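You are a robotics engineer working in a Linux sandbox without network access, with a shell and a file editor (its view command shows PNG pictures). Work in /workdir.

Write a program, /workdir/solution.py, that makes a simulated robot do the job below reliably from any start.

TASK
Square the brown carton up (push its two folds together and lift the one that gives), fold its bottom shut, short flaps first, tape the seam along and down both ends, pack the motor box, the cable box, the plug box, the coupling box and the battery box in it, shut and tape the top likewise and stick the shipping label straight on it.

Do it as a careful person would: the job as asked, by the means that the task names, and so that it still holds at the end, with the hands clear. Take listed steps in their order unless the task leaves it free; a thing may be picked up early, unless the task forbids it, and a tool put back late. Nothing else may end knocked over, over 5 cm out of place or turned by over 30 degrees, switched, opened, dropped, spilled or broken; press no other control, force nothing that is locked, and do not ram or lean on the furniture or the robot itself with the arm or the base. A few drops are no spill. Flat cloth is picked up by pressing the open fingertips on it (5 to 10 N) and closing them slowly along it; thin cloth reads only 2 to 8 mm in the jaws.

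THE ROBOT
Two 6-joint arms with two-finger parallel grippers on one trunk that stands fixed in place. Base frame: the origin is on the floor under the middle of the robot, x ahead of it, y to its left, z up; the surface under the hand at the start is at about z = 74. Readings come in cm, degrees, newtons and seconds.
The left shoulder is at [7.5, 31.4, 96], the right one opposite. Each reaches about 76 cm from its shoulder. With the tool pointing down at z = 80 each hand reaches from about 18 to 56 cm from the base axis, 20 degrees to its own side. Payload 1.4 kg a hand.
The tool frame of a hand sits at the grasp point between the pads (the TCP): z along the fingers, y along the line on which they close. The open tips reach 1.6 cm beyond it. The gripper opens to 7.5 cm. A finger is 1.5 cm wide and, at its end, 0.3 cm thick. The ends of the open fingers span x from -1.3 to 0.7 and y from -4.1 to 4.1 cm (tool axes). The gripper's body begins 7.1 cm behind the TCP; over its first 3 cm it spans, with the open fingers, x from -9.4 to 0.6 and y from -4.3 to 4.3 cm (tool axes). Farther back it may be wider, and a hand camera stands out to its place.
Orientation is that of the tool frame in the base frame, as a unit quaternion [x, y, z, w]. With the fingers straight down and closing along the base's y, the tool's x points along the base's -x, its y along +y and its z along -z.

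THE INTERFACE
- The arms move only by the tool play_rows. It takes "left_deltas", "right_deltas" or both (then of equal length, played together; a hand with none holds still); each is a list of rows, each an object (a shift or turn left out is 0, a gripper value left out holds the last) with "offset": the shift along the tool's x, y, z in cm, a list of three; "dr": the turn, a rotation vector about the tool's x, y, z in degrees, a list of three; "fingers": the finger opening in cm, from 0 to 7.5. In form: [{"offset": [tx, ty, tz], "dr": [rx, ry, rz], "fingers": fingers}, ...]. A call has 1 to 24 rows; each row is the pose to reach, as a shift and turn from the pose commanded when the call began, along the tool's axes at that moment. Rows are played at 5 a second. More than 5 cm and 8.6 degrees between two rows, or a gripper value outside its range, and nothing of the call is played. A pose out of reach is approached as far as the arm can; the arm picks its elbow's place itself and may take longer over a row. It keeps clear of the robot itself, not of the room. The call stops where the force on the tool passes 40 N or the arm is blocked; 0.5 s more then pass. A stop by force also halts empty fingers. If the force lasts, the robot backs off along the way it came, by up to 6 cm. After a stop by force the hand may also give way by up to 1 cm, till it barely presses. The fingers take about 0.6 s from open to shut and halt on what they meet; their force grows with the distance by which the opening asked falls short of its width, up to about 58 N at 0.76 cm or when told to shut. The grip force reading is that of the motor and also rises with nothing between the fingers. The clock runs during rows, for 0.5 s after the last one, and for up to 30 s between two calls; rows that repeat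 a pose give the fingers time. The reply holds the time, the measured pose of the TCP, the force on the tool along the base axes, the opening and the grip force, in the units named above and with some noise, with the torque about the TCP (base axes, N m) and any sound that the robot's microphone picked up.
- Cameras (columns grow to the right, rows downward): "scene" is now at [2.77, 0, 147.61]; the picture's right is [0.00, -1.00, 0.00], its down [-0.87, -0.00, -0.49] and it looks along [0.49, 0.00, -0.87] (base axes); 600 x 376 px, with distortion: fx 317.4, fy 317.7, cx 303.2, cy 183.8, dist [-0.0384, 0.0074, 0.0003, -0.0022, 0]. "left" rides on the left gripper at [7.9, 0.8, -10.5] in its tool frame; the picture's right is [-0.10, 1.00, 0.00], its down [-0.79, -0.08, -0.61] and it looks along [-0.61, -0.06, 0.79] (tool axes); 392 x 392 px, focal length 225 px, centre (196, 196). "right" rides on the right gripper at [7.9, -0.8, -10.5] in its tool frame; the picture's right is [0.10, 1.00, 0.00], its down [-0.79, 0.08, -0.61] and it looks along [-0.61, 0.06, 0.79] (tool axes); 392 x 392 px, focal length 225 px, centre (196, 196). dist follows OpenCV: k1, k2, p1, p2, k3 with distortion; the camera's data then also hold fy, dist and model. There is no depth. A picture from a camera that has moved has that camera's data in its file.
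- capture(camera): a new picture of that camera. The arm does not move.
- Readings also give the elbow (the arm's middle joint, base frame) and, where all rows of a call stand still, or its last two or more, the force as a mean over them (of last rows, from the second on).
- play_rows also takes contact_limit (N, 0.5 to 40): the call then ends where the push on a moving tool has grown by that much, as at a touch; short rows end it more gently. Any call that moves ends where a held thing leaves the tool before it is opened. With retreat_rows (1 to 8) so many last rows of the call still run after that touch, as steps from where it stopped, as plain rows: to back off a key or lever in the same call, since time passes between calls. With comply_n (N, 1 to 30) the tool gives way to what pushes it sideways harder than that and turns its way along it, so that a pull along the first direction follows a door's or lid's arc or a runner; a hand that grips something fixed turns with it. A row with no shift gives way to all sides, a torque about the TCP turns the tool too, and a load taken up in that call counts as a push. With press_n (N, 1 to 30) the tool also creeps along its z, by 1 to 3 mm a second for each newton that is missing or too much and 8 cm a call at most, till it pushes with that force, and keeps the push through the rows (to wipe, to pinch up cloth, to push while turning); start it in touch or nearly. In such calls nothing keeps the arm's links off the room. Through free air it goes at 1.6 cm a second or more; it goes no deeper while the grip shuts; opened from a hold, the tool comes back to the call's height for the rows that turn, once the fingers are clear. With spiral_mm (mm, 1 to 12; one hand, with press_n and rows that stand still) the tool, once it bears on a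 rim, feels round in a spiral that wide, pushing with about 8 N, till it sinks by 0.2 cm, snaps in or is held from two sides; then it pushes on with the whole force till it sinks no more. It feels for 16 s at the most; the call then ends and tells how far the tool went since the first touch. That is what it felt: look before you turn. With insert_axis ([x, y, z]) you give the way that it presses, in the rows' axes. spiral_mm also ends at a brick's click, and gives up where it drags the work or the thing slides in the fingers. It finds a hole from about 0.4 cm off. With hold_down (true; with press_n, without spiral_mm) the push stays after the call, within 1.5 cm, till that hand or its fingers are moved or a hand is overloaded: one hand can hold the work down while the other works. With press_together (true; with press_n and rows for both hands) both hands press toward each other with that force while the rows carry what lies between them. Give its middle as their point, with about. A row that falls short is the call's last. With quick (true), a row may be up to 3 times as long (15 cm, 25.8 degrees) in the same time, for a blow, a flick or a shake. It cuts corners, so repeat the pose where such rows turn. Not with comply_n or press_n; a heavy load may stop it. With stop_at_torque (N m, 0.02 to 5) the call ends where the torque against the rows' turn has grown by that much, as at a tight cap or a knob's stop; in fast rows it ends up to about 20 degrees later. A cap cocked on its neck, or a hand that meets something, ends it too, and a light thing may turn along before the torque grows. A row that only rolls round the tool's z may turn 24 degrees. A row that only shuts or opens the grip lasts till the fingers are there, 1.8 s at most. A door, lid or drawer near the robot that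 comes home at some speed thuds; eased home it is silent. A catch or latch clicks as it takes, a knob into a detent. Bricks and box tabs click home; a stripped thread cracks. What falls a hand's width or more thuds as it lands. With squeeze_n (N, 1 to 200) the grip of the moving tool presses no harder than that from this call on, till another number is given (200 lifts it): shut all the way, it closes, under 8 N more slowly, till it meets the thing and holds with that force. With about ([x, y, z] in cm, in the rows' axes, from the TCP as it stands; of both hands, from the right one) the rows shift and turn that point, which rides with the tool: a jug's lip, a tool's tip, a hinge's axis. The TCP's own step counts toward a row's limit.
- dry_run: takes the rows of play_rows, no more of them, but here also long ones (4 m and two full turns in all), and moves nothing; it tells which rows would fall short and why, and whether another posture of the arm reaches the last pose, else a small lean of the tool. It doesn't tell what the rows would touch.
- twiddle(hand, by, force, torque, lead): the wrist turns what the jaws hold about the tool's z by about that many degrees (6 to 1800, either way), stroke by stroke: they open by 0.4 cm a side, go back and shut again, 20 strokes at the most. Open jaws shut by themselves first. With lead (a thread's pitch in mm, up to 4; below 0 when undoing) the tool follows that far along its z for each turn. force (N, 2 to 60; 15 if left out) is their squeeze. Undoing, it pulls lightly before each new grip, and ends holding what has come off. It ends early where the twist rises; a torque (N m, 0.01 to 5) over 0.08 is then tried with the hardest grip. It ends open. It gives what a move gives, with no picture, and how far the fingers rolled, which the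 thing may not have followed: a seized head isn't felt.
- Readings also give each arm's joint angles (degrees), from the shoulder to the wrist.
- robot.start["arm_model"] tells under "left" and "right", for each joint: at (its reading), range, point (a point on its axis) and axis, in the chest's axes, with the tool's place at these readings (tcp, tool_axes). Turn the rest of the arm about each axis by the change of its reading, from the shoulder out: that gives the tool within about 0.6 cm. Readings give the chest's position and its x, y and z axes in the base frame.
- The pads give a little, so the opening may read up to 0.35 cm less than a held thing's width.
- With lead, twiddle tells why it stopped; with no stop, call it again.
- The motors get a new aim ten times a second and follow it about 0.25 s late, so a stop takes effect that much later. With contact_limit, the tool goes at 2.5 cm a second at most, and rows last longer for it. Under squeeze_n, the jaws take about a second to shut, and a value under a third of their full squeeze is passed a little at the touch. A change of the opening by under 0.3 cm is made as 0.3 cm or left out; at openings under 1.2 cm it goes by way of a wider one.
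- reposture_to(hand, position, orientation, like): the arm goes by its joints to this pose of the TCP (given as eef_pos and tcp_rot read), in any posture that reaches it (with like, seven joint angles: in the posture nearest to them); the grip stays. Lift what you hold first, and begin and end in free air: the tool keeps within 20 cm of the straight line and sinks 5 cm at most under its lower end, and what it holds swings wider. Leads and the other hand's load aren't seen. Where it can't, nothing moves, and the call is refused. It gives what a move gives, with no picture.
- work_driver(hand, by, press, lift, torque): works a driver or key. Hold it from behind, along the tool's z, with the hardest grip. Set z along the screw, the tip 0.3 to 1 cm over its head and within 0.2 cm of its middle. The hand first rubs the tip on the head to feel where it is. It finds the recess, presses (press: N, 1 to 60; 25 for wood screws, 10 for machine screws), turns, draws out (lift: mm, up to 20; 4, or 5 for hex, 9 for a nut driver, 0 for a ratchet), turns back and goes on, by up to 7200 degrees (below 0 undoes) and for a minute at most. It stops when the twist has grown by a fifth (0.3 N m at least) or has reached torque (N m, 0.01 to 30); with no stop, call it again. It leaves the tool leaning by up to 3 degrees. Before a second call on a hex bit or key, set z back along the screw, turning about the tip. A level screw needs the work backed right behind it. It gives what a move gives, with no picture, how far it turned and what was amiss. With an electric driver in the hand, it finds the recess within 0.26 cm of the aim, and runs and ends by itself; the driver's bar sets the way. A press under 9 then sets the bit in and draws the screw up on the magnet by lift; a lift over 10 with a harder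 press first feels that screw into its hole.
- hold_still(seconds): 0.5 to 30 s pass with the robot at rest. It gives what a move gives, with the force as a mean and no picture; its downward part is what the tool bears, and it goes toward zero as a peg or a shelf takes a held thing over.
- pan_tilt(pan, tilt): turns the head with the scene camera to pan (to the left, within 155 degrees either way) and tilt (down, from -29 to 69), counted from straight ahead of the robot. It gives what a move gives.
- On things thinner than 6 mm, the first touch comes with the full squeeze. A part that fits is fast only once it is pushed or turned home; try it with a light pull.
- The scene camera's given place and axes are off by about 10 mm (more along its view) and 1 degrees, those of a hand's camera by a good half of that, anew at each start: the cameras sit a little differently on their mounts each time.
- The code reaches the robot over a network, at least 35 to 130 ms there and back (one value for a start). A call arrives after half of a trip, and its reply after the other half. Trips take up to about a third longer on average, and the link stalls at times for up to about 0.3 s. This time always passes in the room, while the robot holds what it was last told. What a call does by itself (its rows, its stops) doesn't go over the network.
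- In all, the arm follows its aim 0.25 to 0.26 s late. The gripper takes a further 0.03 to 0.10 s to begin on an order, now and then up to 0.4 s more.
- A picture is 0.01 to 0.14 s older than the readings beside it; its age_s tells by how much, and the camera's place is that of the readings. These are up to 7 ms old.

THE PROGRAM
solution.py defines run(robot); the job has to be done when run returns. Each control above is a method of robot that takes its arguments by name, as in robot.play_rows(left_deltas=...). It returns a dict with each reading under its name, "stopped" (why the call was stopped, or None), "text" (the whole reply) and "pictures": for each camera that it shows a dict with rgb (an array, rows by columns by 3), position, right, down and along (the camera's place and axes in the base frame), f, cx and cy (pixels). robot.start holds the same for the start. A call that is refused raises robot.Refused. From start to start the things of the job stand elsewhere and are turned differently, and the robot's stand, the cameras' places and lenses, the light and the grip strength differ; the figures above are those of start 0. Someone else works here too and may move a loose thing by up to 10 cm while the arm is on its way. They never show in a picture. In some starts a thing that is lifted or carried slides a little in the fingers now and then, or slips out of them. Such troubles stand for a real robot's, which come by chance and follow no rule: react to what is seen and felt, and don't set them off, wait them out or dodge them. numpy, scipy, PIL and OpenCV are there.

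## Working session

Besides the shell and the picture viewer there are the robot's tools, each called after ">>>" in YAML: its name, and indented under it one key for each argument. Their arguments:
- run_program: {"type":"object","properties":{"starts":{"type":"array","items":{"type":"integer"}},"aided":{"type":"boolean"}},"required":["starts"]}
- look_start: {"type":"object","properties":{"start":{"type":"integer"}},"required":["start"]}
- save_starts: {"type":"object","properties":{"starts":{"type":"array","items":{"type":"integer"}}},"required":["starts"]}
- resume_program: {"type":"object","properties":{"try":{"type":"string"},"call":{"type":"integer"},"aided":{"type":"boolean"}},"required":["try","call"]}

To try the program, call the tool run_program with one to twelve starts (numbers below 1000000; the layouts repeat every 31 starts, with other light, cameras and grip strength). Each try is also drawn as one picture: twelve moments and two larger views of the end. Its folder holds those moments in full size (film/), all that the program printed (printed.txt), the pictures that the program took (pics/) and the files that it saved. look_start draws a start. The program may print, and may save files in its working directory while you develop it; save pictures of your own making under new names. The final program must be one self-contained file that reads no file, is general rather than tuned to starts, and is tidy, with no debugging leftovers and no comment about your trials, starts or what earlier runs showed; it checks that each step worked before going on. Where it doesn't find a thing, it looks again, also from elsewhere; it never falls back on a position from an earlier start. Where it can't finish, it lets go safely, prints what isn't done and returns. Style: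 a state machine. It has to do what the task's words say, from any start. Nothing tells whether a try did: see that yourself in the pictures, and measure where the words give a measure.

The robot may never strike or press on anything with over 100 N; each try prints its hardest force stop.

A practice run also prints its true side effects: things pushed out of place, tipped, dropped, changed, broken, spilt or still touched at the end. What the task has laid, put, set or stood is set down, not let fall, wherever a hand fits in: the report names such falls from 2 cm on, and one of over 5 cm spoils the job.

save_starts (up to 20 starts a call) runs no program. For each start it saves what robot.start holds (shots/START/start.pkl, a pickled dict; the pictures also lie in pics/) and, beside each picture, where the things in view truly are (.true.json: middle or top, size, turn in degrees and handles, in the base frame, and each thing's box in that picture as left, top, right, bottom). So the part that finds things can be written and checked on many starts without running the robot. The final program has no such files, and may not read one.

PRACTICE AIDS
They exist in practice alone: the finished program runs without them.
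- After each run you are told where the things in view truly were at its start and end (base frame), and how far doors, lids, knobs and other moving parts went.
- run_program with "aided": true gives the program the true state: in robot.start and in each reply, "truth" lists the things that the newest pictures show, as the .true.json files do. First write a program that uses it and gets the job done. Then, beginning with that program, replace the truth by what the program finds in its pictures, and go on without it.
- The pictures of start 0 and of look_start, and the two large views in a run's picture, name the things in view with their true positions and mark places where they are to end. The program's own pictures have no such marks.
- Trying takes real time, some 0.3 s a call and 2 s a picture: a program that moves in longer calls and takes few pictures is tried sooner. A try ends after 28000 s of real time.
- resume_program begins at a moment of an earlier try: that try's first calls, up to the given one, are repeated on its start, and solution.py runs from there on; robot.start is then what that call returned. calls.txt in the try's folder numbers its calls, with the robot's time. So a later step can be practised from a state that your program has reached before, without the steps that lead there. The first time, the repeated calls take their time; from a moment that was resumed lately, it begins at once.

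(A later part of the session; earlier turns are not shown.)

```bash
cd /workdir; cat new/rig.py new/model.py
```

```text
class Rig:
    """The robot's arms, driven by true poses in the base frame.

    The joints are soft, so each command leads its goal by what friction, the load and the wanted push will take."""
    STIFFNESS = np.radians([80, 80, 80, 10, 10, 10])
    FRICTION = vec(0.25, 1.25, 1.05, 1.05, 1.05, 1.0)
    SAG = vec(0, 0.15, 0.25, 0, 0, 0)
    FLEX, PLAY = vec(0, 0.08, 0.1, 0.35, 0.35, 0.3), vec(0.15, 0.1, 0.03, 0.08, 0.12, 0.05)
    PARKED = vec(-50, 0, 110, 60, 90, 0)

    def __init__(self, robot):
        self.robot = robot
        chest = np.array(robot.start["chest position"], float)
        self.arm = {h: Arm(robot.start["arm_model"][h], chest) for h in HANDS}
        self.room = Room(self.arm)
        self.bias, self.slack, self.trim = ({h: np.zeros(6) for h in HANDS} for _ in range(3))
        self.push = {h: NONE for h in HANDS}
        self.point = {h: TIP for h in HANDS}
        self.load = {h: (0.0, NONE) for h in HANDS}
        self.motors, self.angles, self.now, self.opening, self.heard = {}, {}, {}, {}, []
        self.read(robot.start)
        self.goal, self.sent = dict(self.angles), dict(self.motors)
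        self.unsure = set(HANDS)

    def read(self, reply):
        for h in HANDS:
            if h + "_joint angles" in reply:
                self.motors[h] = np.array(reply[h + "_joint angles"], float)[Arm.USED] + self.bias[h]
                self.angles[h] = self.motors[h] + self.give(h, self.motors[h])
                self.now[h] = self.arm[h].fk(self.angles[h])
                self.opening[h] = reply[h + "_opening"]
        if "heard" in reply:
            self.heard.append(str(reply["heard"]))
        return reply

    def correct(self, hand, bias):
        """From now on take the joints to lie this far from their readings."""
        arm, change = self.arm[hand], bias - self.bias[hand]
        arm.lo, arm.hi = arm.lo + change, arm.hi + change
        for angles in (self.bias, self.motors, self.angles, self.goal, self.sent):
            angles[hand] = angles[hand] + change
        self.now[hand] = arm.fk(self.angles[hand])

    def aimed(self, hand):
        return self.arm[hand].fk(self.goal[hand])

    def lag(self, hand):
        """How far the hand's working point is from its goal."""
        return apply(self.now[hand], self.point[hand]) - apply(self.aimed(hand), self.point[hand])

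    def carry(self, hand, balls=(), weight=0.0, centre=NONE, point=TIP):
        """Take note of what the hand holds, in the tool's axes; by default, nothing."""
        self.room.held[hand] = np.reshape(balls, (-1, 4))
        self.load[hand], self.point[hand] = (weight, centre), point

    def burden(self, hand, q):
        """The joint torques that bear the load."""
        arm, (weight, centre) = self.arm[hand], self.load[hand]
        return arm.torques(q, apply(arm.fk(q), centre), weight * Z)

    def give(self, hand, q):
        """How far the links lie from the motors' angles: they bend under their own weight and the load, and trail by their play."""
        arm = self.arm[hand]
        own = arm.torques(q, apply(arm.fk(q), (-2, 0, -11)), 7.5 * Z) + arm.torques(q, arm.joints(q)[1:3].mean(0), 18 * Z) * (0, 1, 1, 0, 0, 0)
        return -self.FLEX * (own + self.burden(hand, q)) - self.PLAY * self.slack[hand]

    def lead(self, hand, q, push):
        """The joint command that holds the arm at q while it pushes with this force."""
        arm = self.arm[hand]
        torque = arm.torques(q, apply(arm.fk(q), self.point[hand]), push) + self.burden(hand, q)
        ahead = torque / self.STIFFNESS + self.FRICTION * self.slack[hand] - self.SAG - self.give(hand, q) + self.trim[hand]
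        q = np.clip(q + ahead, arm.lo + 0.5, arm.hi - 0.5)
        straight = max(0, 4 - arm.bend + self.bias[hand][2] - q[2])
        return q + straight * vec(0, -0.5, 1, -0.5, 0, 0)

    def play(self, commands, fingers=None, **options):
        """Send joint commands as rows, with rows put between where a step is too long."""
        def told(h, q):
            return self.arm[h].fk(q - self.bias[h])
        rows = {h: [self.sent[h]] for h in commands}
        for ends in zip(*commands.values()):
            steps = [gap(told(h, rows[h][-1]), told(h, q)) for h, q in zip(commands, ends)]
            n = max(1, math.ceil(max(max(d / 4.6, a / 8.0) for d, a in steps)))
            for h, q in zip(commands, ends):
                rows[h] += list(np.linspace(rows[h][-1], q, n + 1)[1:])
        for i in range(1, len(next(iter(rows.values()))), 24):
            deltas = {}
            for h, path in rows.items():
                steps = [inv(told(h, self.sent[h])) @ told(h, q) for q in path[i:i + 24]]
                grip = {"fingers": float(fingers[h])} if fingers and h in fingers else {}
                deltas[h + "_deltas"] = [dict(grip, offset=D[:3, 3].tolist(), dr=rotvec(D[:3, :3]).tolist()) for D in steps]
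            try:
                reply = self.read(self.robot.play_rows(**deltas, **options))
                why = reply["stopped"] or next(("%s: %s" % item for item in reply.items() if "out of reach" in item[0]), None)
            except self.robot.Refused as refusal:
                why = str(refusal)
            for h, path in rows.items():
                self.sent[h] = path[i:i + 24][-1]
                if why:
                    self.sent[h], self.goal[h] = self.motors[h], self.angles[h]
                    self.slack[h], self.trim[h], self.push[h] = np.zeros(6), np.zeros(6), NONE
                    self.unsure.add(h)
            if why:
                raise Trouble("a move was cut short (%s)" % why)

    def run(self, angles, pushes=None, fingers=None, **options):
        """Lead the arms through these joint angles, one row each."""
        commands = {h: [] for h in angles}
        for h, path in angles.items():
            for i, q in enumerate(path):
                self.slack[h] = np.clip(self.slack[h] + (q - self.goal[h]) / 0.25, -1, 1)
                self.goal[h], self.push[h] = q, pushes[h][i] if pushes else NONE
                commands[h].append(self.lead(h, q, self.push[h]))
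        self.play(commands, fingers, **options)

    def solve(self, hand, T):
        q, margin = self.arm[hand].ik(T)
        if margin < -4:
            raise Trouble("the %s hand cannot reach %s" % (hand, T[:3, 3].round()))
        return q

    def follow(self, paths, step=1.5, deg=5.0, push=None, fingers=None, **options):
        """Go straight through way poses, the hands in time with each other. push gives a force for all poses or for each."""
        angles, pushes = {h: [] for h in paths}, {h: [] for h in paths}
        last = {h: (self.aimed(h), self.push[h]) for h in paths}
        for i in range(len(next(iter(paths.values())))):
            ends = {h: (paths[h][i], np.broadcast_to(push[h], (len(paths[h]), 3))[i] if push else NONE) for h in paths}
            sizes = [(*gap(last[h][0], ends[h][0]), np.linalg.norm(ends[h][1] - last[h][1])) for h in paths]
            n = max(1, math.ceil(max(max(d / step, a / deg, f / 3) for d, a, f in sizes) - 1e-6))
            for h, t in itertools.product(paths, np.arange(1, n + 1) / n):
                angles[h].append(self.solve(h, blend(last[h][0], ends[h][0], t)))
                pushes[h].append(last[h][1] * (1 - t) + ends[h][1] * t)
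            last = ends
        self.run(angles, pushes, fingers, **options)

    def press(self, forces):
        """Change the push of the hands where they are."""
        self.follow({h: [self.aimed(h)] for h in forces}, push=forces)

    def gauge(self, hand, opening, skip=(), alone=True):
        other = OTHER[hand]
        return self.room.gauge(hand, opening, None if alone else self.room.balls(other, self.goal[other], self.opening[other]), skip)

    def rate(self, hand, poses, opening=0.0, skip=()):
        """How well the arm can take these poses: 24 when far from its joints' limits and 2 cm clear of things, below 0 if it cannot."""
        Q = []
        margin = 20
        for T in poses:
            q, spare = self.arm[hand].ik(T)
            Q.append(q)
            margin = min(margin, spare)
            if margin < 0:
                return margin - 100
        gaps = self.gauge(hand, opening, skip)(np.array(Q))
        clear = 10 * min(gaps[:, 2:].min(), gaps[..., 1:].min(), 2)
        return min(margin, clear) * (1 + max(margin, clear) / 100)

    def travel(self, goals, fingers=None):
        """Bring the hands to these poses or joint angles by clear ways, together where they keep apart."""
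        goals = {h: g if g.ndim == 1 else self.solve(h, g) for h, g in goals.items()}
        rows = {}
        for h, q in goals.items():
            gaps = self.gauge(h, max(self.opening[h], (fingers or {}).get(h, 0)), alone=len(goals) == 2)
            rows[h] = self.pace(h, self.room.way(h, self.goal[h], q, gaps))
            self.trim[h] = np.zeros(6)
        if len(rows) == 2:
            n = max(len(r) for r in rows.values())
            rows = {h: np.vstack([r] + [r[-1]] * (n - len(r))) for h, r in rows.items()}
            apart = self.apart(rows["left"], rows["right"])
            if apart.min() < min(4, apart[0] - 0.5, apart[-1] - 0.5):
                for h in HANDS if self.apart(rows["left"][0], goals["right"]).min() < 4 else HANDS[::-1]:
                    self.travel({h: goals[h]}, fingers)
                return
        self.run(rows, fingers=fingers)

    def apart(self, left, right, opening=7.5):
        """The gap between the arms, for each pair of their sets of angles."""
        left, right = np.broadcast_arrays(left, right)
        return self.room.gauge("left", opening, self.room.balls("right", right, opening))(left)[..., -1].min(1)

    def pace(self, hand, corners):
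        """Rows along a way that start and stop gently."""
        Q = np.vstack([corners[0]] + [self.room.line(a, b, 1.0)[1:] for a, b in zip(corners, corners[1:])])
        _, tcp, R = self.arm[hand].frames(Q)
        turned = np.degrees(Rot.from_matrix(R[:-1].transpose(0, 2, 1) @ R[1:]).magnitude())
        along = np.append(0, np.cumsum(np.maximum(np.linalg.norm(np.diff(tcp, axis=0), axis=1) / 3.8, turned / 6.5) + 1e-6))
        n = math.ceil(along[-1]) + 2
        speed = np.minimum(np.minimum(np.arange(n) + 1, n - np.arange(n)) / 3, 1)
        return np.column_stack([np.interp(np.cumsum(speed) / speed.sum() * along[-1], along, q) for q in Q.T])

    def settle(self, *hands):
        """In free air, take out what is left between the goal and the pose reached."""
        for _ in range(3):
            commands = {}
            for h in (h for h in hands if np.linalg.norm(self.lag(h)) > 0.2):
                error = self.goal[h] - self.angles[h]
                behind, past = error * self.slack[h] >= 0, (error * self.slack[h] < 0) & (np.abs(error) > 0.3)
                self.trim[h] = self.trim[h] + np.where(behind | past, error, 0) * 0.8
                self.slack[h] = np.where(past, -np.sign(self.slack[h]), self.slack[h])
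                commands[h] = [self.lead(h, self.goal[h], self.push[h])] * 2
            if commands:
                self.play(commands)

    def reach(self, goals, fingers=None):
        self.travel(goals, fingers)
        self.settle(*goals)

    def grip(self, hand, opening, rows=3, **options):
        self.play({hand: [self.sent[hand]] * rows}, {hand: opening}, **options)

    def wait(self, seconds):
        self.read(self.robot.hold_still(seconds=seconds))

    def park(self, *hands):
        """Put the arms aside, out of the head's view. There a command that has got out of step is set anew."""
        goals = {h: self.PARKED for h in hands or HANDS if np.abs(self.goal[h] - self.PARKED).max() > 1}
        if goals:
            self.travel(goals)
        for h in self.unsure.intersection(hands or HANDS):
            q = self.sent[h] - self.bias[h]
            T = self.arm[h].fk(q)
            self.read(self.robot.reposture_to(hand=h, position=T[:3, 3].tolist(), orientation=Rot.from_matrix(T[:3, :3]).as_quat().tolist(),
                                              like=np.insert(q, 2, 0).tolist()))
            self.unsure.remove(h)

    def back_off(self, hand):
        """Stop pushing and move up and away from whatever the hand is near."""
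        gaps = self.gauge(hand, self.opening[hand], alone=False)
        self.goal[hand] = self.angles[hand]
        steps = [2 * unit(d) for d in itertools.product((-1, 0, 1), (-1, 0, 1), (0, 1)) if any(d)]
        path = [self.now[hand]]
        for _ in range(10):
            poses = [pose(step) @ path[-1] for step in steps]
            Q, margins = zip(*(self.arm[hand].ik(T) for T in poses))
            crowding = np.maximum(3 - gaps(np.array(Q)), 0).max(1).sum(1)
            best = int(np.argmin(crowding - 0.3 * np.array(steps)[:, 2] + 100 * (np.array(margins) < 0)))
            if margins[best] < 0 or not crowding.any():
                break
            path.append(poses[best])
            if not crowding[best]:
                break
        self.follow({hand: path})


# The carton's frame lies at its middle, with x along the long walls. Flaps are listed in the order of FLAPS.
FLAPS = {"right": (-Y, 8.7, 5.05), "far": (X, 12.17, 4.65), "left": (Y, 8.7, 5.05), "near": (-X, 12.17, 4.65)}
OPEN, SHUT = (0, 0, 0, 0), (90, 90, 90, 90)
MIDDLE = {"bottom up": TABLE + 13.55, "upright": TABLE + 5.25}
LID, FLOOR = 5.27, -4.45

# Size (along the fingers, across them, height) and colour, in the order of packing.
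BOXES = {"motor": ((12.5, 5.2, 4.3), "white"), "cable": ((11.0, 5.5, 3.6), "orange tape"), "plug": ((7.0, 4.8, 3.2), "green"),
         "coupling": ((4.2, 5.2, 4.0), "blue"), "battery": ((3.4, 6.0, 2.6), "yellow")}

# The gun's frame: x from the handle to the nose, z along the roll's axle, which stands upright on the table.
GUN_HEIGHT = TABLE + 2.9
HUB, HANDLE, ROLLER = vec(3.62, 1.15, 0), vec(-8.72, -1.44, 0), vec(13.9, -4.65, 0)
GUN_BALLS = np.array([(*HUB, 6.0), (9.5, -2.5, 0, 3.2), (13.5, -4.2, 0, 3.2)] + [(x, -1.44, 0, 1.8) for x in (-4, -7.5, -11, -14)])

# The label's frame: x along it, away from the end that sticks out of the feeder.
LABEL, LABEL_HEIGHT = (11.4, 7.6, 0.02), TABLE + 7.5


def carton_blocks(C, corner, upper, lower):
    """The carton's walls and flaps. corner is the angle between two walls; a flap's angle is 90 when it is shut."""
    d, n = vec(-cos(corner), sin(corner), 0), vec(sin(corner), cos(corner), 0)
    walls = ((-8.5 * d - 0.2 * Y, -Y, 24.0), (12 * X + 0.17 * n, n, 17.0), (8.5 * d + 0.2 * Y, Y, 24.0), (-12 * X - 0.17 * n, -n, 17.0))
    blocks = []
    for (middle, out, width), (_, _, hinge), angles in zip(walls, FLAPS.values(), zip(upper, lower)):
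        along = vec(-out[1], out[0], 0)
        blocks.append(block(C @ pose(middle, np.array([out, along, Z]).T), (0.38, width, 2 * hinge)))
        for end, angle in zip((Z, -Z), angles):
            run, face = end * cos(angle) - out * sin(angle), out * cos(angle) + end * sin(angle)
            blocks.append(block(C @ pose(middle + end * hinge + 4.25 * run, np.array([face, along, run]).T), (0.38, width - 0.6, 8.5)))
    return blocks


def lying(x, y, yaw, corner):
    """The frame of a carton that lies on a long wall, whose middle is at x, y; its top points along yaw."""
    return flat(x, y, yaw) @ pose((0, -8.5 * cos(corner), 0.39 + 8.5 * sin(corner)), np.column_stack([Y, Z, X]))


def lying_blocks(values):
    return carton_blocks(lying(*values), values[3], OPEN, OPEN)


def standing(values, stance):
    return flat(*values[:3], MIDDLE[stance])


def standing_blocks(values, stance):
    """values: the carton's place and yaw, its corner angle and the angles of its upper flaps."""
    return carton_blocks(standing(values, stance), values[3], values[4:], OPEN if stance == "bottom up" else SHUT)


def box_balls(size):
    a, b, h = vec(*size) / 2 - 1
    return np.array([(x, y, z, 1.3) for x in np.linspace(-a, a, 2 + int(a)) for y in (-b, b) for z in (-h, h)])


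def box_pose(values, size):
    return flat(*values[:3], TABLE + size[2] / 2)


def gun_blocks(G):
    return [block(G @ pose(HUB), (10.8, 10.8, 5.8)), block(G @ pose(HANDLE), (12.6, 2.2, 3)), block(G @ pose((12, -3, 0)), (6.5, 5.5, 5.8))]


def disc(T, radius, height):
    """A disc, made of strips."""
    return [block(T @ flat(0, 0, angle, 0), (2 * radius * cos(5), 2 * radius * sin(5), height)) for angle in range(0, 180, 10)]


def red_parts(G):
    """The gun's handle and the face of its hub."""
    return [block(G @ pose(HANDLE), (12.4, 2.05, 2.6))] + disc(G @ pose(HUB + 2.45 * Z), 3.56, 0.1)


def feeder_blocks(L):
    return [block(L @ pose((2.7, 0, -3.8)), (11, 11.5, 7.5))]
```

```bash
cd /workdir; cat new/see.py new/eyes.py
```

```text
CORNERS = np.array([(x, y, z) for x in (-1, 1) for y in (-1, 1) for z in (-1, 1)], float)
COLOURS = {  # log red/green and log blue/green, less those of the table
    "table": [(0, 0)], "grey": [(0.34, 0)], "brown": [(0.52, -0.3)], "tape": [(0.7, -0.62)],
    "orange": [(0.9, -0.75), (0.9, -1.1)], "yellow": [(0.42, -0.8), (0.5, -1.3)],
    "green": [(-0.2, -0.32), (0.02, -0.24)], "blue": [(-0.2, 0.5), (0.05, 0.33)], "red": [(1.15, -0.08)]}


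def corners(blocks):
    """The eight corners of each block."""
    T = np.array([T for T, _ in blocks])
    return np.einsum("bij,bkj->bki", T[:, :3, :3], CORNERS * np.array([half for _, half in blocks])[:, None]) + T[:, None, :3, 3]


def sample(image, px):
    px = np.asarray(px, np.float32)
    return cv2.remap(image, px.reshape(len(px), -1, 2), None, cv2.INTER_LINEAR).reshape(px.shape[:-1] + image.shape[2:])


def between(px, ends, t):
    """Points part of the way between pairs of projected corners."""
    px = px.reshape(-1, 2)
    return px[ends[:, 0]] * (1 - t[:, None]) + px[ends[:, 1]] * t[:, None]


def commonest_teal(tints):
    """The least red of the colours that are common among these."""
    counts, reds, blues = np.histogram2d(*tints.T, bins=60, range=((-0.9, 0.3), (-0.6, 0.6)))
    counts = cv2.GaussianBlur(counts, (0, 0), 1)
    i, j = np.argwhere((counts == cv2.dilate(counts, np.ones((7, 7)))) & (counts > 0.12 * counts.max()))[0]
    return vec(reds[i], blues[j]) + 0.01


class Picture:
    """A picture without its lens's distortion, its pixels sorted by colour, and the camera's pose T."""

    def __init__(self, pic, teal=None):
        """teal is the table's colour as this camera shows it; if it is not given, the table must fill much of the picture."""
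        u, _, vt = np.linalg.svd(np.column_stack([pic["right"], pic["down"], pic["along"]]))
        self.T, self.hand = pose(pic["position"], u @ vt), None
        self.f = vec(pic["f"], pic.get("fy", pic["f"]))
        self.c = vec(pic["cx"], pic["cy"]) - 0.5
        K = np.array([[self.f[0], 0, self.c[0]], [0, self.f[1], self.c[1]], [0, 0, 1]])
        self.rgb = cv2.undistort(np.ascontiguousarray(pic["rgb"]), K, np.array(pic.get("dist", np.zeros(5)), float))
        smooth = cv2.GaussianBlur(self.rgb.astype(np.float32), (0, 0), 0.6) + 4
        tint = np.log(smooth[..., ::2] / smooth[..., 1:2])
        table = (np.abs(tint - (commonest_teal(tint[smooth[..., 1] > 50]) if teal is None else teal[:2])).max(-1) < 0.08) & (smooth[..., 1] > 50)
        self.teal = np.median(np.dstack([tint, smooth[..., 1]])[table], 0) if teal is None or table.mean() > 0.05 else teal
        self.tint, self.light = tint - self.teal[:2], smooth[..., 1] / self.teal[2]
        self.look = np.dstack([self.tint, 0.15 * np.minimum(self.light, 1.8)])
        unlike = np.array([np.min([((self.tint - np.float32(t)) ** 2).sum(-1) for t in tints], 0) for tints in COLOURS.values()])
        for d, nearest in zip(unlike, unlike == unlike.min(0)):  # a thin fringe of mixed colour goes to what lies beside it
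            d += 10 - 10 * cv2.dilate(cv2.erode(nearest.astype(np.uint8), np.ones((3, 3))), np.ones((7, 7)))
        lit = smooth.max(-1) > 0.17 * self.teal[2]
        self.colour = {name: nearest & lit for name, nearest in zip(COLOURS, unlike == unlike.min(0))}
        self.colour["white"] = self.colour["grey"] & (self.light > 0.85)
        self.colour["dark"] = self.colour["grey"] & (self.light < 0.7) | ~lit
        self.colour["paper"] = self.colour["white"] & (self.light > 0.7 * cv2.dilate(self.light, np.ones((41, 41))))
        self.masks = {}

    def mask(self, colours):
        """The pixels of any of these colours; with "not" before them, all others."""
        if colours not in self.masks:
            names = colours.split()
            self.masks[colours] = (np.any([self.colour[name] for name in names if name != "not"], 0) != ("not" in names)).astype(np.float32)
        return self.masks[colours]

    def patches(self, colours, least=12):
        """The pixels of each patch of these colours, the largest first."""
        mask = cv2.morphologyEx(self.mask(colours).astype(np.uint8), cv2.MORPH_OPEN, np.ones((2, 2), np.uint8), anchor=(0, 0))
        _, labels, stats, _ = cv2.connectedComponentsWithStats(cv2.morphologyEx(mask, cv2.MORPH_CLOSE, np.ones((3, 3), np.uint8)))
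        return [np.argwhere(labels == i)[:, ::-1] for i in 1 + np.argsort(-stats[1:, 4])[:16] if stats[i, 4] >= least]

    def project(self, p, T=None):
        """Pixels of points; NaN for those that are not before the camera."""
        q = apply(inv(self.T if T is None else T), p)
        return q[..., :2] / np.where(q[..., 2:] > 1, q[..., 2:], np.nan) * self.f + self.c

    def on_level(self, px, z):
        xy = (np.asarray(px, float) - self.c) / self.f
        d = np.concatenate([xy, np.ones(xy.shape[:-1] + (1,))], -1) @ self.T[:3, :3].T
        return self.T[:3, 3] + d * ((z - self.T[2, 3]) / d[..., 2:])

    def outline(self, px, spacing=2.5):
        """Points on the outline of projected blocks: the two corners that each lies between, how far along, and its normal."""
        ends, lines = [], []
        for b in np.flatnonzero(np.isfinite(px).all((1, 2))):
            hull = 8 * b + cv2.convexHull(px[b].astype(np.float32), returnPoints=False).ravel()
            ends.append(np.column_stack([hull, np.roll(hull, -1)]))
        if not ends:
            return np.zeros((0, 2), int), np.zeros(0), np.zeros((0, 2))
        starts = np.cumsum([0] + [len(e) for e in ends[:-1]])
        ends, px = np.vstack(ends), px.reshape(-1, 2)
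        a, d = px[ends[:, 0]], px[ends[:, 1]] - px[ends[:, 0]]
        length = np.linalg.norm(d, axis=1)
        normal = d[:, ::-1] * (1, -1) / (length[:, None] + 1e-9)
        count = np.minimum(length / spacing + 0.4, 200).astype(int)
        i = np.repeat(np.arange(len(ends)), count)
        t = (np.arange(len(i)) - (np.cumsum(count) - count)[i] + 0.5) / count[i]
        at = a[i] + d[i] * t[:, None]
        outside = np.maximum.reduceat((at + 0.3 * normal[i]) @ normal.T - (a * normal).sum(1), starts, 1).min(1) > 0
        keep = outside & (at > 3).all(1) & (at < vec(*self.rgb.shape[1::-1]) - 4).all(1)
        return ends[i[keep]], t[keep], normal[i[keep]]

    def edges(self, px, colours, ground, reach):
        """Look across the outline, up to reach pixels either way, for where the colours give way to those of the ground.

        Gives the outline's points for which such an edge is seen, and how far along its normal each edge lies."""
        ends, t, normal = self.outline(px)
        if not len(t):
            return ends, t, normal, t
        at = between(px, ends, t)
        steps = np.arange(-reach - 3, reach + 3.1, 0.5)
        line = at[:, None] + normal[:, None] * steps[:, None]
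        own, other = (sample(self.mask(c), line) for c in (colours, ground))
        total = np.cumsum(own - other, 1)
        best = 6 + np.argmax((total - 0.002 * np.abs(steps))[:, 6:-6], 1)
        rows, near = np.arange(len(t))[:, None], best[:, None] + np.arange(-5, 7)
        seen = (own[rows, near[:, :5]].mean(1) > 0.6) & (other[rows, near[:, -3:]].mean(1) > 0.5)
        tint = sample(self.look, line[rows, near])
        inner, outer = tint[:, :2].mean(1, keepdims=True), tint[:, -2:].mean(1, keepdims=True)
        share = ((tint - outer) * (inner - outer)).sum(-1) / (((inner - outer) ** 2).sum(-1) + 1e-6)
        shift = steps[near[:, 0]] - 0.25 + 0.5 * share.clip(0, 1).sum(1)
        return ends[seen], t[seen], normal[seen], ((at * normal).sum(1) + shift)[seen]


def misfit(px, edges):
    """By how many pixels the projected blocks' outline misses each edge."""
    ends, t, normal, level = edges
    return np.nan_to_num((between(px, ends, t) * normal).sum(1) - level)


def fit(draw, sights, guess, spread, reaches):
    """The values for which outlines lie best on the edges seen, and the misfits in each sight.

    draw(values) gives projected blocks for each sight, which is a picture, the thing's colours and the ground's.
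    The values keep to the guess within about their spread where the pictures don't tell."""
    guess, spread = vec(*guess), vec(*spread)
    x = guess
    for reach in reaches:
        edges = [pic.edges(px, colours, ground, reach) for px, (pic, colours, ground) in zip(draw(x), sights)]

        def errors(x):
            return np.concatenate([misfit(px, e) for px, e in zip(draw(x), edges)])
        r = errors(x)
        J = np.column_stack([(errors(x + d) - r) * 1e3 for d in np.diag(spread) * 1e-3])
        step = np.zeros(len(x))
        for scale in (0.5, 0.3, 0.2):
            w = 1 / (1 + ((r + J @ step) / max(scale * reach, 0.5)) ** 2) / max(1, reach / 3) ** 2
            step = -np.linalg.solve(J.T * w @ J + np.eye(len(x)), J.T * w @ r + (x - guess) / spread)
        x = x + step * spread
    return x, [misfit(px, e) for px, e in zip(draw(x), edges)]


def agreement(sight, px):
    """The share of the blocks' outline, as far as nothing hides it, along which the picture shows an edge."""
    pic, colours, ground = sight
    ends, t, normal = pic.outline(px)
    if len(t) < 8:
        return 0.0
    beside = between(px, ends, t) + 2 * normal
    open_to_view = (sample(pic.mask(colours) + pic.mask(ground), beside) > 0.5).sum()
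    size = np.ptp(between(px, ends, t), axis=0).max()
    misses = misfit(px, pic.edges(px, colours, ground, 3)) / min(0.9 + size / 120, 2.5)
    return np.exp(-misses ** 2).sum() / max(open_to_view, 0.5 * len(t))


def match(sight, shape, guesses, spread, reaches):
    """How well shape(values) fits the picture at best, from any of the guesses, and those values."""
    def draw(values):
        return [sight[0].project(corners(shape(values)))]
    best = (0.0, None)
    for guess in guesses:
        values = fit(draw, [sight], guess, spread, reaches)[0]
        best = max(best, (agreement(sight, draw(values)[0]), values), key=first)
    return best


class Eyes:
    """Finds the things of the job by laying their outlines on the edges in pictures."""
    CARD = "brown tape"
    HEAD_TILT = 58

    def __init__(self, rig):
        self.rig = rig
        pics = {name: Picture(pic) for name, pic in rig.robot.start["pictures"].items()}
        self.teal = {name: pic.teal for name, pic in pics.items()}
        self.seat = {h: inv(rig.now[h]) @ pics[h].T for h in HANDS}
        self.mount = {name: np.eye(4) for name in ("scene",) + HANDS}
        self.size = {name: size for name, (size, _) in BOXES.items()}
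        self.table = None

    def capture(self, name):
        """A picture with its camera's true pose; one from a hand also holds the joints' readings."""
        rig = self.rig
        pic = Picture(rig.robot.capture(camera=name)["pictures"][name], self.teal[name])
        if name in HANDS:
            q = rig.arm[name].ik(pic.T @ inv(self.seat[name]))[0]
            pic.readings = q + rig.give(name, q)
            pic.hand = rig.arm[name].fk(pic.readings + rig.bias[name])
            pic.T = pic.hand @ self.seat[name]
        pic.T = pic.T @ self.mount[name]
        return pic

    def viewpoints(self, hand, target, count, near=27, far=46):
        """Joint angles, as unlike as may be, at which the hand's camera looks down at the target past the fingers."""
        rig = self.rig
        Q = rig.room.random.uniform((-60, -35, 30, -30, 35, -100), (55, 60, 150, 80, 135, 100), (120000, 6))
        _, tcp, R = rig.arm[hand].frames(Q)
        line = target - tcp - R @ self.seat[hand][:3, 3]
        way = np.linalg.norm(line, axis=1)
        ahead = R @ self.seat[hand][:3, :3] @ unit((0, -0.3, 1))
        Q = Q[((ahead * line).sum(1) > cos(13) * way) & (way > near) & (way < far) & (line[:, 2] < -0.6 * way)]
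        Q = Q[rig.gauge(hand, 7.5, alone=False)(Q).min((1, 2)) > 3] if len(Q) else Q
        if not len(Q):
            return []
        chosen = [Q[np.argmin(np.abs(Q - np.median(Q, 0)).sum(1))]]
        while len(chosen) < count:
            chosen.append(Q[np.argmax(np.linalg.norm((Q[:, None] - chosen) * Room.WEIGHT ** 0.5, axis=2).min(1))])
        return chosen

    def views(self, hand, target, count):
        """Pictures of the target from the hand's camera, each from elsewhere."""
        rig = self.rig
        ahead = self.viewpoints(hand, target, count)
        while ahead:
            rig.travel({hand: ahead.pop(int(np.argmin([np.abs(q - rig.goal[hand]).sum() for q in ahead])))}, {hand: 7.5})
            rig.wait(0.5)
            yield self.capture(hand)

    def calibrate(self):
        """Measure how the cameras sit and how far the joints lie from their readings, on views of the flat carton."""
        rig = self.rig
        rig.read(rig.robot.pan_tilt(pan=0, tilt=self.HEAD_TILT))
        rig.wait(0.5)
        before = self.capture("scene")
        place = self.flat_carton(before)
        if place is None:
            raise Trouble("the flat carton is not to be seen")
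        pics = []
        for h in HANDS:
            pics += [(h, pic) for pic in self.views(h, vec(*place[:2], TABLE), 7)]
            rig.park(h)
        after = self.capture("scene")
        again = self.flat_carton(after)
        if again is None or np.abs(again - place).max() > 0.5:
            raise Trouble("the carton was moved while it was measured")

        def draw(x):
            points = corners(lying_blocks((*x[:3], 2)))
            bias, mount = ({h: x[i + 12 * k:i + 12 * k + 6] for k, h in enumerate(HANDS)} for i in (9, 15))
            return ([pic.project(points, pic.T @ nudge(x[3:9])) for pic in (before, after)]
                    + [pic.project(points, rig.arm[h].fk(pic.readings + bias[h]) @ self.seat[h] @ nudge(mount[h])) for h, pic in pics])
        sights = [(pic, "brown", "table") for pic in [before, after] + [pic for _, pic in pics]]
        arm = (0.7, 0.7, 0.7, 2.5, 2.5, 3.5, 0.6, 0.6, 0.9, 0.4, 0.4, 0.3)
        x, misfits = fit(draw, sights, (*place[:3], *np.zeros(30)), (4, 4, 3, 1.2, 1.2, 2, 1.2, 1.2, 1.2) + arm * 2, (40, 40, 30, 20, 12, 8, 5, 4, 3, 3))
        if np.mean([len(m) > 50 and np.median(np.abs(m)) < 1.5 for m in misfits]) < 0.7:
            raise Trouble("the views of the carton do not agree")
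        self.mount["scene"] = self.mount["scene"] @ nudge(x[3:9])
        for h, values in zip(HANDS, x[9:].reshape(2, 12)):
            rig.correct(h, values[:6])
            self.mount[h] = nudge(values[6:])
        return vec(*x[:3], 2)

    def flat_carton(self, pic):
        """Place, yaw and corner angle of the flat carton, in a picture whose camera is known only roughly."""
        for px in pic.patches("brown", 2000):
            (x, y), sides, angle = cv2.minAreaRect(pic.on_level(px, TABLE + 0.8)[:, :2].astype(np.float32))
            if 35 < max(sides) < 48 and 22 < min(sides) < 33:
                yaw = wrap(angle + 90 * (sides[0] > sides[1]), 180)
                return vec(x - 8.5 * sin(yaw), y + 8.5 * cos(yaw), yaw, 2)
        return None

    def surroundings(self, pic):
        """Note the table's outline, and give blocks for the white board that stands at its back."""
        self.table = cv2.convexHull(pic.on_level(pic.patches("table")[0], TABLE)[:, :2].astype(np.float32))
        for px in pic.patches("white", 2500):
            p = pic.on_level(px, TABLE)
            foot = p[p[:, 0] < np.percentile(p[:, 0], 1) + 8]
            if foot[:, 0].min() > 55:
                x, (low, high) = np.percentile(foot[:, 0], 3), np.percentile(foot[:, 1], (0, 100))
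                return [block(pose((x + 12, (low + high) / 2, TABLE + 15)), (24, high - low, 30))]
        return []

    def inside_table(self, p):
        return cv2.pointPolygonTest(self.table, (float(p[0]), float(p[1])), True)

    def middles(self, pic, colours, height, areas, taken=()):
        """Where on the table the patches of these colours lie whose size, in square cm, is in the given range; not in the blocks taken."""
        for px in pic.patches(colours):
            p = pic.on_level(px.mean(0), height)
            area = len(px) * (apply(inv(pic.T), p)[2] / pic.f[0]) ** 2
            if areas[0] < area < areas[1] and self.inside_table(p) > -2 and not (taken and distances(p, taken).min() < 1):
                yield p[:2]

    def carton(self, pic, shape, guess, spread, anywhere):
        """The values of the carton's shape near the guess or, failing that, anywhere its colour is."""
        sight, reaches = (pic, self.CARD, "table white"), (20, 14, 9, 6, 4, 3, 2, 2)
        score, values = match(sight, shape, [guess], spread, reaches)
        if score < 0.6 and anywhere:
            middle = corners(shape(guess)).mean((0, 1))
            guesses = [vec(*(guess[:2] + p - middle[:2]), guess[2] + yaw, *guess[3:])
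                       for p in self.middles(pic, self.CARD, middle[2], (200, 2000)) for yaw in (0, -25, 25, -50, 50)]
            score, values = match(sight, shape, [guess] + guesses, spread, reaches)
        return values if score > 0.45 else None

    def thing(self, pic, name, near=None, taken=()):
        """The pose of a box, the gun or the label: about the pose near, or else anywhere but in the blocks taken."""
        guesses = None if near is None else [(*near[:2, 3], bearing(near[:3, 0]))]
        if name in BOXES:
            return self.box(pic, name, guesses, taken)
        return self.gun(pic, guesses) if name == "gun" else self.label(pic, guesses, taken)

    def level(self, sight, shape, height, guesses, spread, reaches):
        """How well a thing that lies level at this height fits, and its pose. Seen from a hand, the height may be a little off."""
        spread = (*spread, 0.01 if sight[0].hand is None else 0.3)
        score, values = match(sight, lambda v: shape(flat(*v)), [(*guess, height) for guess in guesses], spread, reaches)
        return (score, flat(*values)) if score and abs(values[3] - height) < 1.5 else (0, None)

    def box(self, pic, name, guesses, taken):
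        """Glare may make a box look grey or brown. One that has fallen may lie on another side; then its size is noted anew."""
        size, colour = self.size[name], BOXES[name][1]
        sights = (pic, colour + " grey", "table brown"), (pic, colour + " grey brown tape", "table")

        def laid(size, *search):
            return max(((*self.level(sight, lambda T: [block(T, size)], TABLE + size[2] / 2, *search), size) for sight in sights), key=first)
        if guesses:
            score, T, _ = laid(size, guesses, (1, 1, 8), (14, 9, 6, 4, 3, 2))
            return T if score > 0.55 else None
        middles = self.middles(pic, colour, TABLE + 0.7 * size[2], (0.25 * size[0] * size[1], 3 * size[0] * size[1]), taken)
        search = [(*p, yaw) for p in middles for yaw in range(0, 180, 30)], (2, 2, 25), (6, 5, 4, 3, 2, 2)
        best = laid(size, *search)
        if best[0] < 0.7:
            sides = [s for s in itertools.permutations(size) if s[2] < 7.5 and (s[0] > s[1]) == (size[0] > size[1])]
            best = max((laid(s, *search) for s in sides), key=lambda found: found[0] + 0.12 * (found[2] == size))
        if best[0] < 0.55:
            return None
        self.size[name] = best[2]
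        return best[1]

    def gun(self, pic, guesses):
        if not guesses:
            middles = list(self.middles(pic, "red", GUN_HEIGHT + 2, (8, 70)))
            pairs = [(hub, bearing(hub - handle) - bearing(HUB - HANDLE)) for hub, handle in itertools.permutations(middles, 2)
                     if 9 < np.linalg.norm(hub - handle) < 16]
            guesses = [(*(hub - (turn(Z, yaw) @ HUB)[:2]), yaw) for hub, yaw in pairs]
        sight = (pic, "red", "table tape brown orange")
        score, values = match(sight, lambda v: red_parts(flat(*v, GUN_HEIGHT)), guesses, (1.5, 1.5, 6), (14, 9, 6, 4, 3, 2))
        return flat(*values, GUN_HEIGHT) if score > 0.5 else None

    def label(self, pic, guesses, taken):
        guesses = guesses or [(*p, yaw) for p in self.middles(pic, "paper", LABEL_HEIGHT, (35, 130), taken) for yaw in (0, -30, 30, -60, 60)]
        score, T = self.level((pic, "paper", "not paper"), lambda T: [block(T, LABEL)], LABEL_HEIGHT, guesses, (2, 2, 20), (8, 6, 4, 3, 2, 2))
        return T if score > 0.5 else None

    def held(self, hand, name, grip):
        """The tool's pose in the frame of the box or gun that it holds, which may have slid or turned between the pads."""
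        pic = self.capture(hand)
        sight = (pic, "orange tape yellow", "not orange tape yellow red") if name == "gun" else (pic, BOXES[name][1] + " white", "table brown")

        def shape(values):
            T = pic.hand @ nudge(values) @ inv(grip)
            return disc(T @ pose(HUB), 5.33, 4.8) if name == "gun" else [block(T, self.size[name])]
        guesses = [(0, 0, 0, 0, angle, 0) for angle in (0, -8, 8)]
        score, values = match(sight, shape, guesses, (0.6, 0.15, 0.4, 0.7, 5, 0.7), (30, 20, 12, 8, 5, 3, 3))
        return grip @ inv(nudge(values)) if score > 0.35 else None
```

```bash
cd /workdir; cat new/bench.py new/dev.py
```

```text
class Bench:
    """Keeps track of the things on the table, picks them up and sets them down."""
    LOOKOUTS = {"left": ((35, 35), (55, 35), (60, 12), (30, 12)), "right": ((38, -38), (62, -35), (50, -12))}

    def __init__(self, robot):
        self.rig = Rig(robot)
        self.eyes = Eyes(self.rig)
        self.room = self.rig.room
        self.place, self.seen = {}, []
        self.hold = None
        self.stance, self.carton = "lying", None

    def blocks(self, name, T):
        return [block(T, self.eyes.size[name])] if name in BOXES else gun_blocks(T) if name == "gun" else feeder_blocks(T)

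    def note(self, name, T):
        self.place[name] = T
        self.room.things[name] = self.blocks(name, T)

    def shape(self, values):
        return lying_blocks(values) if self.stance == "lying" else standing_blocks(values, self.stance)

    def note_carton(self, values, stance=None):
        self.stance, self.carton = stance or self.stance, vec(*values)
        self.room.things["carton"] = self.shape(self.carton)

    def note_flaps(self, **angles):
        self.note_carton([*self.carton[:4]] + [angles.get(flap, now) for flap, now in zip(FLAPS, self.carton[4:])])

    def frame(self):
        return lying(*self.carton) if self.stance == "lying" else standing(self.carton, self.stance)

    def spot(self, pic, name, anywhere=True):
        """Look for a thing in the picture, first where it was, and note it if it is there."""
        if name == "carton":
            spread = (3, 3, 8, 20) if self.stance == "lying" else (3, 3, 8, 2) + (8,) * 4
            values = self.eyes.carton(pic, self.shape, self.carton, spread, anywhere)
            if values is not None:
                self.note_carton(values)
            return values is not None
        T = self.eyes.thing(pic, name, self.place[name]) if name in self.place else None
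        if T is None and anywhere:
            T = self.eyes.thing(pic, name, taken=self.room.blocks(("table", "trunk", "unknown", name)))
        if T is not None:
            self.note(name, T)
        return T is not None

    def look(self, *names):
        """Look over the table with the arms aside. What the head misses of the things named, a hand looks for."""
        self.rig.park()
        pic = self.eyes.capture("scene")
        self.seen = [name for name in dict.fromkeys(("carton", *names, *self.place)) if self.spot(pic, name)]
        for name in (name for name in names if name not in self.seen):
            hand = "right" if name in ("gun", "label") else "left"
            last = self.frame() if name == "carton" else self.place.get(name)
            targets = ([] if last is None else [last[:2, 3]]) + list(self.LOOKOUTS[hand])
            views = (pic for p in targets for pic in self.eyes.views(hand, vec(*p, TABLE + 3), 2))
            if not any(self.spot(pic, name) for pic in views):
                raise Trouble("the %s is not to be seen" % name)
        return self.frame()

    def approach(self, goals, fingers):
        """Bring the hands near the carton, and see that it is still where it was."""
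        before = self.carton
        self.rig.reach(goals, fingers)
        if not self.spot(self.eyes.capture("scene"), "carton", False) or gap(flat(*before[:3]), flat(*self.carton[:3]))[0] > 1:
            raise Trouble("the carton is no longer where it was")
        self.note_carton(before)

    def pick(self, hand, name, grip, width, squeeze, way=None):
        """Grip a thing after a close look. grip is the tool's pose in the thing's frame, way the shift from which it comes in."""
        rig = self.rig
        way = -7 * grip[:3, 2] if way is None else way
        before, opening = self.place[name], min(width + 3.3, 7.5) if width else 5.5
        rig.reach({hand: before @ pose(way) @ grip}, {hand: opening})
        if not self.spot(self.eyes.capture(hand), name) or np.any(np.array(gap(before, self.place[name])) > (2, 15)):
            raise Trouble("the %s is no longer where it was" % name)
        T = self.place[name]
        rig.follow({hand: [T @ pose(0.55 * way) @ grip]})
        rig.settle(hand)
        rig.follow({hand: [T @ grip]}, step=1)
        rig.grip(hand, 0, 6, squeeze_n=squeeze)
        if abs(rig.opening[hand] + 0.1 - width) > 0.55:
            rig.grip(hand, opening)
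            rig.follow({hand: [T @ pose(way) @ grip]})
            raise Trouble("the fingers have missed the %s" % name)
        if width:
            del self.room.things[name]
            self.carry(hand, name, grip, self.place.pop(name))
            rig.follow({hand: [up(T @ grip, 0.8), up(T @ pose(0.3 * way) @ grip, 3)]}, step=1)

    def carry(self, hand, name, grip, source):
        self.hold = (hand, name, grip, source)
        balls, point = (GUN_BALLS, ROLLER) if name == "gun" else (box_balls(self.eyes.size[name]), NONE)
        weight, centre = (4.5, 2.5 * X) if name == "gun" else (np.prod(self.eyes.size[name]) / 150, NONE)
        B = inv(grip)
        self.rig.carry(hand, np.column_stack([apply(B, balls[:, :3]), balls[:, 3]]), weight, apply(B, centre), apply(B, point))

    def regauge(self, most):
        """See how the thing sits in the fingers now, and give that grip. It may have moved by most (cm, degrees)."""
        hand, name, grip, source = self.hold
        seen = self.eyes.held(hand, name, grip)
        if seen is not None:
            self.carry(hand, name, seen, source)
            if np.any(np.array(gap(grip, seen)) > most):
                raise Trouble("the %s has slid in the fingers" % name)
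        return self.hold[2]

    def lower(self, T):
        """Set the held thing down at T, from just above, and open the fingers a little."""
        rig = self.rig
        hand, name, grip, _ = self.hold
        rig.follow({hand: [up(T @ grip, 1.2)]}, step=1)
        rig.settle(hand)
        rig.follow({hand: [T @ grip]}, step=0.4)
        rig.carry(hand)
        rig.press({hand: -Z})
        self.hold = None
        rig.grip(hand, min(rig.opening[hand] + 0.9, 7.5))

    def put(self, T):
        """Set the held thing down on the table."""
        rig = self.rig
        hand, name, grip, _ = self.hold
        rig.travel({hand: up(T @ pose(-2 * grip[:3, 2]) @ grip, 3)})
        self.lower(T)
        self.note(name, T)
        rig.grip(hand, min(rig.opening[hand] + 1.5, 7.5), 2)
        rig.follow({hand: [back(T @ grip, 6)]})

    def let_go(self):
        """After trouble: set down what is held, back off and put the arms aside."""
        rig = self.rig
        if self.hold:
            hand, name, grip, source = self.hold
            if rig.opening[hand] < 1:
                self.hold = None
                rig.carry(hand)
                self.note(name, source)
        for h in HANDS:
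            if not (self.hold and self.hold[0] == h):
                rig.carry(h)
                rig.grip(h, max(rig.opening[h], 1.5), 2)
            rig.back_off(h)
        if self.hold:
            self.put(self.hold[3])
        rig.park()


# ---- development only ----
import pickle, glob, io, time, traceback
np.set_printoptions(precision=1, suppress=True, linewidth=170)
import builtins
def print(*a, **k):
    s = ' '.join(str(x) for x in a)
    with open('log.txt', 'a') as f: f.write(s + '\n')
    if s[0] == '[': builtins.print(s.split(' cpu')[0].replace(' t=', '/')[1:].replace('] ', ' '), end='; ')
    elif s[0] != ' ' or '!!' in s: builtins.print(s)
class Proxy:
    def __init__(s, robot):
        s._r, s.n, s.t, s.truth, s.last = robot, 0, robot.start.get('time_s', 0), {}, robot.start
    def __getattr__(s, k):
        f = getattr(s._r, k)
        if k in ('start', 'Refused'): return f
        def call(**a):
            s.n += 1
            r = f(**a); s.t = r.get('time_s', s.t)
            if 'left_force' in r: s.last = r
            if r.get('pictures'): s.truth = {t['name']: t for t in r.get('truth') or []}
            if r.get('stopped'): print('   !! call', s.n, 'stopped:', r['stopped'])
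            if any('out of reach' in k for k in r): print('   !! call', s.n, 'short', {h: (vec(*r[h + '_joint angles']).round(), vec(*r[h + '_eef_pos'])) for h in HANDS if h + '_deltas' in a})
            h = str(r.get('heard', ''))
            if h and 'rip' not in h: print('   !! call', s.n, 'heard', h[:80])
            return r
        return call
class Pick(pickle.Pickler):
    def persistent_id(s, o):
        if isinstance(o, Proxy): return 'robot'
        if isinstance(o, type) and o.__name__ in ('Job', 'Bench', 'Rig', 'Room', 'Eyes', 'Arm'): return o.__name__
def dump(job):
    b = io.BytesIO(); Pick(b, 4).dump(job); return b.getvalue()
def undump(data, robot):
    class U(pickle.Unpickler):
        def persistent_load(s, k): return robot if k == 'robot' else globals()[k]
    return U(io.BytesIO(data)).load()
def key(r): return np.array([r['time_s'] / 3, *r['left_joint angles'], *r['right_joint angles']])
def checkpoint(job, tag):
    job.rig.wait(0.5); r = job.rig.robot
    with open('log3.pkl', 'ab') as f: pickle.dump((key(r.last), r.n, dump(job)), f)
    print('[%d t=%.0f] %s' % (r.n, r.t, tag), flush=True)
def restore(robot):
    best = (0.25, None)
    for p in sorted(glob.glob('/workdir/runs/*/log3.pkl'))[::-1][:40]:
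        with open(p, 'rb') as f:
            while True:
                try: k, n, data = pickle.load(f)
                except EOFError: break
                d = np.abs(k - key(robot.start)).max()
                if d < best[0] - 1e-9: best = (d, n, data)
    robot.n = best[1]
    with open('log3.pkl', 'ab') as f: pickle.dump((key(robot.start), *best[1:]), f)
    return undump(best[2], robot)
def true_carton(T):
    th = 90; B = 'brown carton '
    for s in ('left', 'right', 'back'):
        if B + s + ' wall' in T: th = T[B + s + ' wall']['now']; th = 180 - th if s == 'back' else th
    d, n = vec(-cos(th), sin(th), 0), vec(sin(th), cos(th), 0)
    a, b = [], []
    for s, w in {'front': -8.5 * d - 0.15 * Y, 'back': 8.5 * d + 0.15 * Y, 'left': 12 * X + 0.17 * n, 'right': -12 * X - 0.17 * n}.items():
        k = B + s + ' wall' if s != 'front' else B[:-1]
        if k in T: a.append(w); b.append(T[k]['centre'])
        for e, sg in (('top', 1), ('bottom', -1)):
            k = B + s + ' ' + e + ' flap'
            if k in T: a.append(w + Z * sg * (4.7 if s in ('left', 'right') else 5.1)); b.append(T[k]['pivot'])
    a, b = np.array(a), np.array(b, float)
    if len(a) < 3 or np.linalg.svd(a - a.mean(0))[1][1] < 1: return None, th
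    R = Rot.align_vectors(b - b.mean(0), a - a.mean(0))[0].as_matrix()
    return pose(b.mean(0) - R @ a.mean(0), R), th
def diff(b, name):
    T = b.rig.robot.truth
    if name == 'carton':
        F, th = true_carton(T); C = b.frame(); s = 'carton %s' % b.carton.round(0).astype(int)
        if F is not None: s += ' e%s %.0f tilt%.0f th%.0f' % (C[:3, 3] - F[:3, 3], wrap(bearing(C[:3, 0]) - bearing(F[:3, 0]), 180), np.degrees(np.arccos(np.abs(F[2, :3]).max().clip(0, 1))), th)
        return s + ' ' + ' '.join('%s%.0f' % (''.join(w[0] for w in n.split()[2:4]), t['now']) for n, t in sorted(T.items()) if n.endswith('flap') and abs(t['now']) > 4)
    t = T.get({'gun': 'red tape gun', 'label': 'shipping label'}.get(name, name + ' box')); P = b.place[name]
    s = '%s(%.0f %.0f %.0f)' % (name[:4], *P[:2, 3], bearing(P[:3, 0]))
    return s + ('e(%.1f %.1f %.1f %.0f)' % (*(P[:3, 3] - t['centre']), wrap(bearing(P[:3, 0]) - t['yaw'], 90)) if t else '')
SCORES = []; _match = match
def match(*a):
    r = _match(*a); SCORES.append(r[0]); return r
_spot = Bench.spot
def spot(b, pic, name, anywhere=True):
    ok = _spot(b, pic, name, anywhere); hand = pic.hand is not None
    s = (diff(b, name) if ok else name + ' UNSEEN') + ' q%.2f' % max(SCORES or [0]); SCORES.clear()
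    last = globals().setdefault('LAST', {})
    now = (ok, hand, (b.carton[:3] if name == 'carton' else b.place[name][:2, 3]) if ok else 0)
    if name not in last or last[name][:2] != now[:2] or np.abs(last[name][2] - now[2]).max() > 0.5 or name == 'carton' and anywhere:
        print('   %d%s %s' % (b.rig.robot.n, 'H' if hand else 's', s))
    last[name] = now
    with open('sights.pkl', 'ab') as f: pickle.dump((b.rig.robot.n, name, ok, pic.T, b.stance, b.carton, dict(b.place)), f)
    return ok
Bench.spot = spot
_held = Eyes.held
def held(e, hand, name, grip):
    g = _held(e, hand, name, grip)
    print('   %d held' % e.rig.robot.n, name, '-' if g is None else '%s %s' % ((inv(g) @ grip)[:3, 3], rotvec((inv(g) @ grip)[:3, :3])), 'q%.2f' % max(SCORES)); SCORES.clear()
    return g
Eyes.held = held
def show(g, tag='', hands=HANDS):
    print('   %d' % g.robot.n, tag, ' | '.join('%s %s lag%s F%s' % (h[0], apply(g.now[h], g.point[h]), g.lag(h), vec(*g.robot.last[h + '_force']).round()) for h in hands))
def run(robot):
    robot = Proxy(robot)
    job = restore(robot) if robot.t > 0 else Job(robot)
    globals().get('patch', lambda job: None)(job)
    step = Job.step
    class Stop(Exception): pass
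    def stepped(job):
        checkpoint(job, job.state + ' cpu%.0f' % time.process_time())
        if job.state == STOP or sum(int(v) for v in job.failures.values()) >= before + MAXFAIL: raise Stop
        step(job)
    before = sum(int(v) for v in job.failures.values())
    Job.step = stepped
    try: job.run()
    except Stop: pass
```

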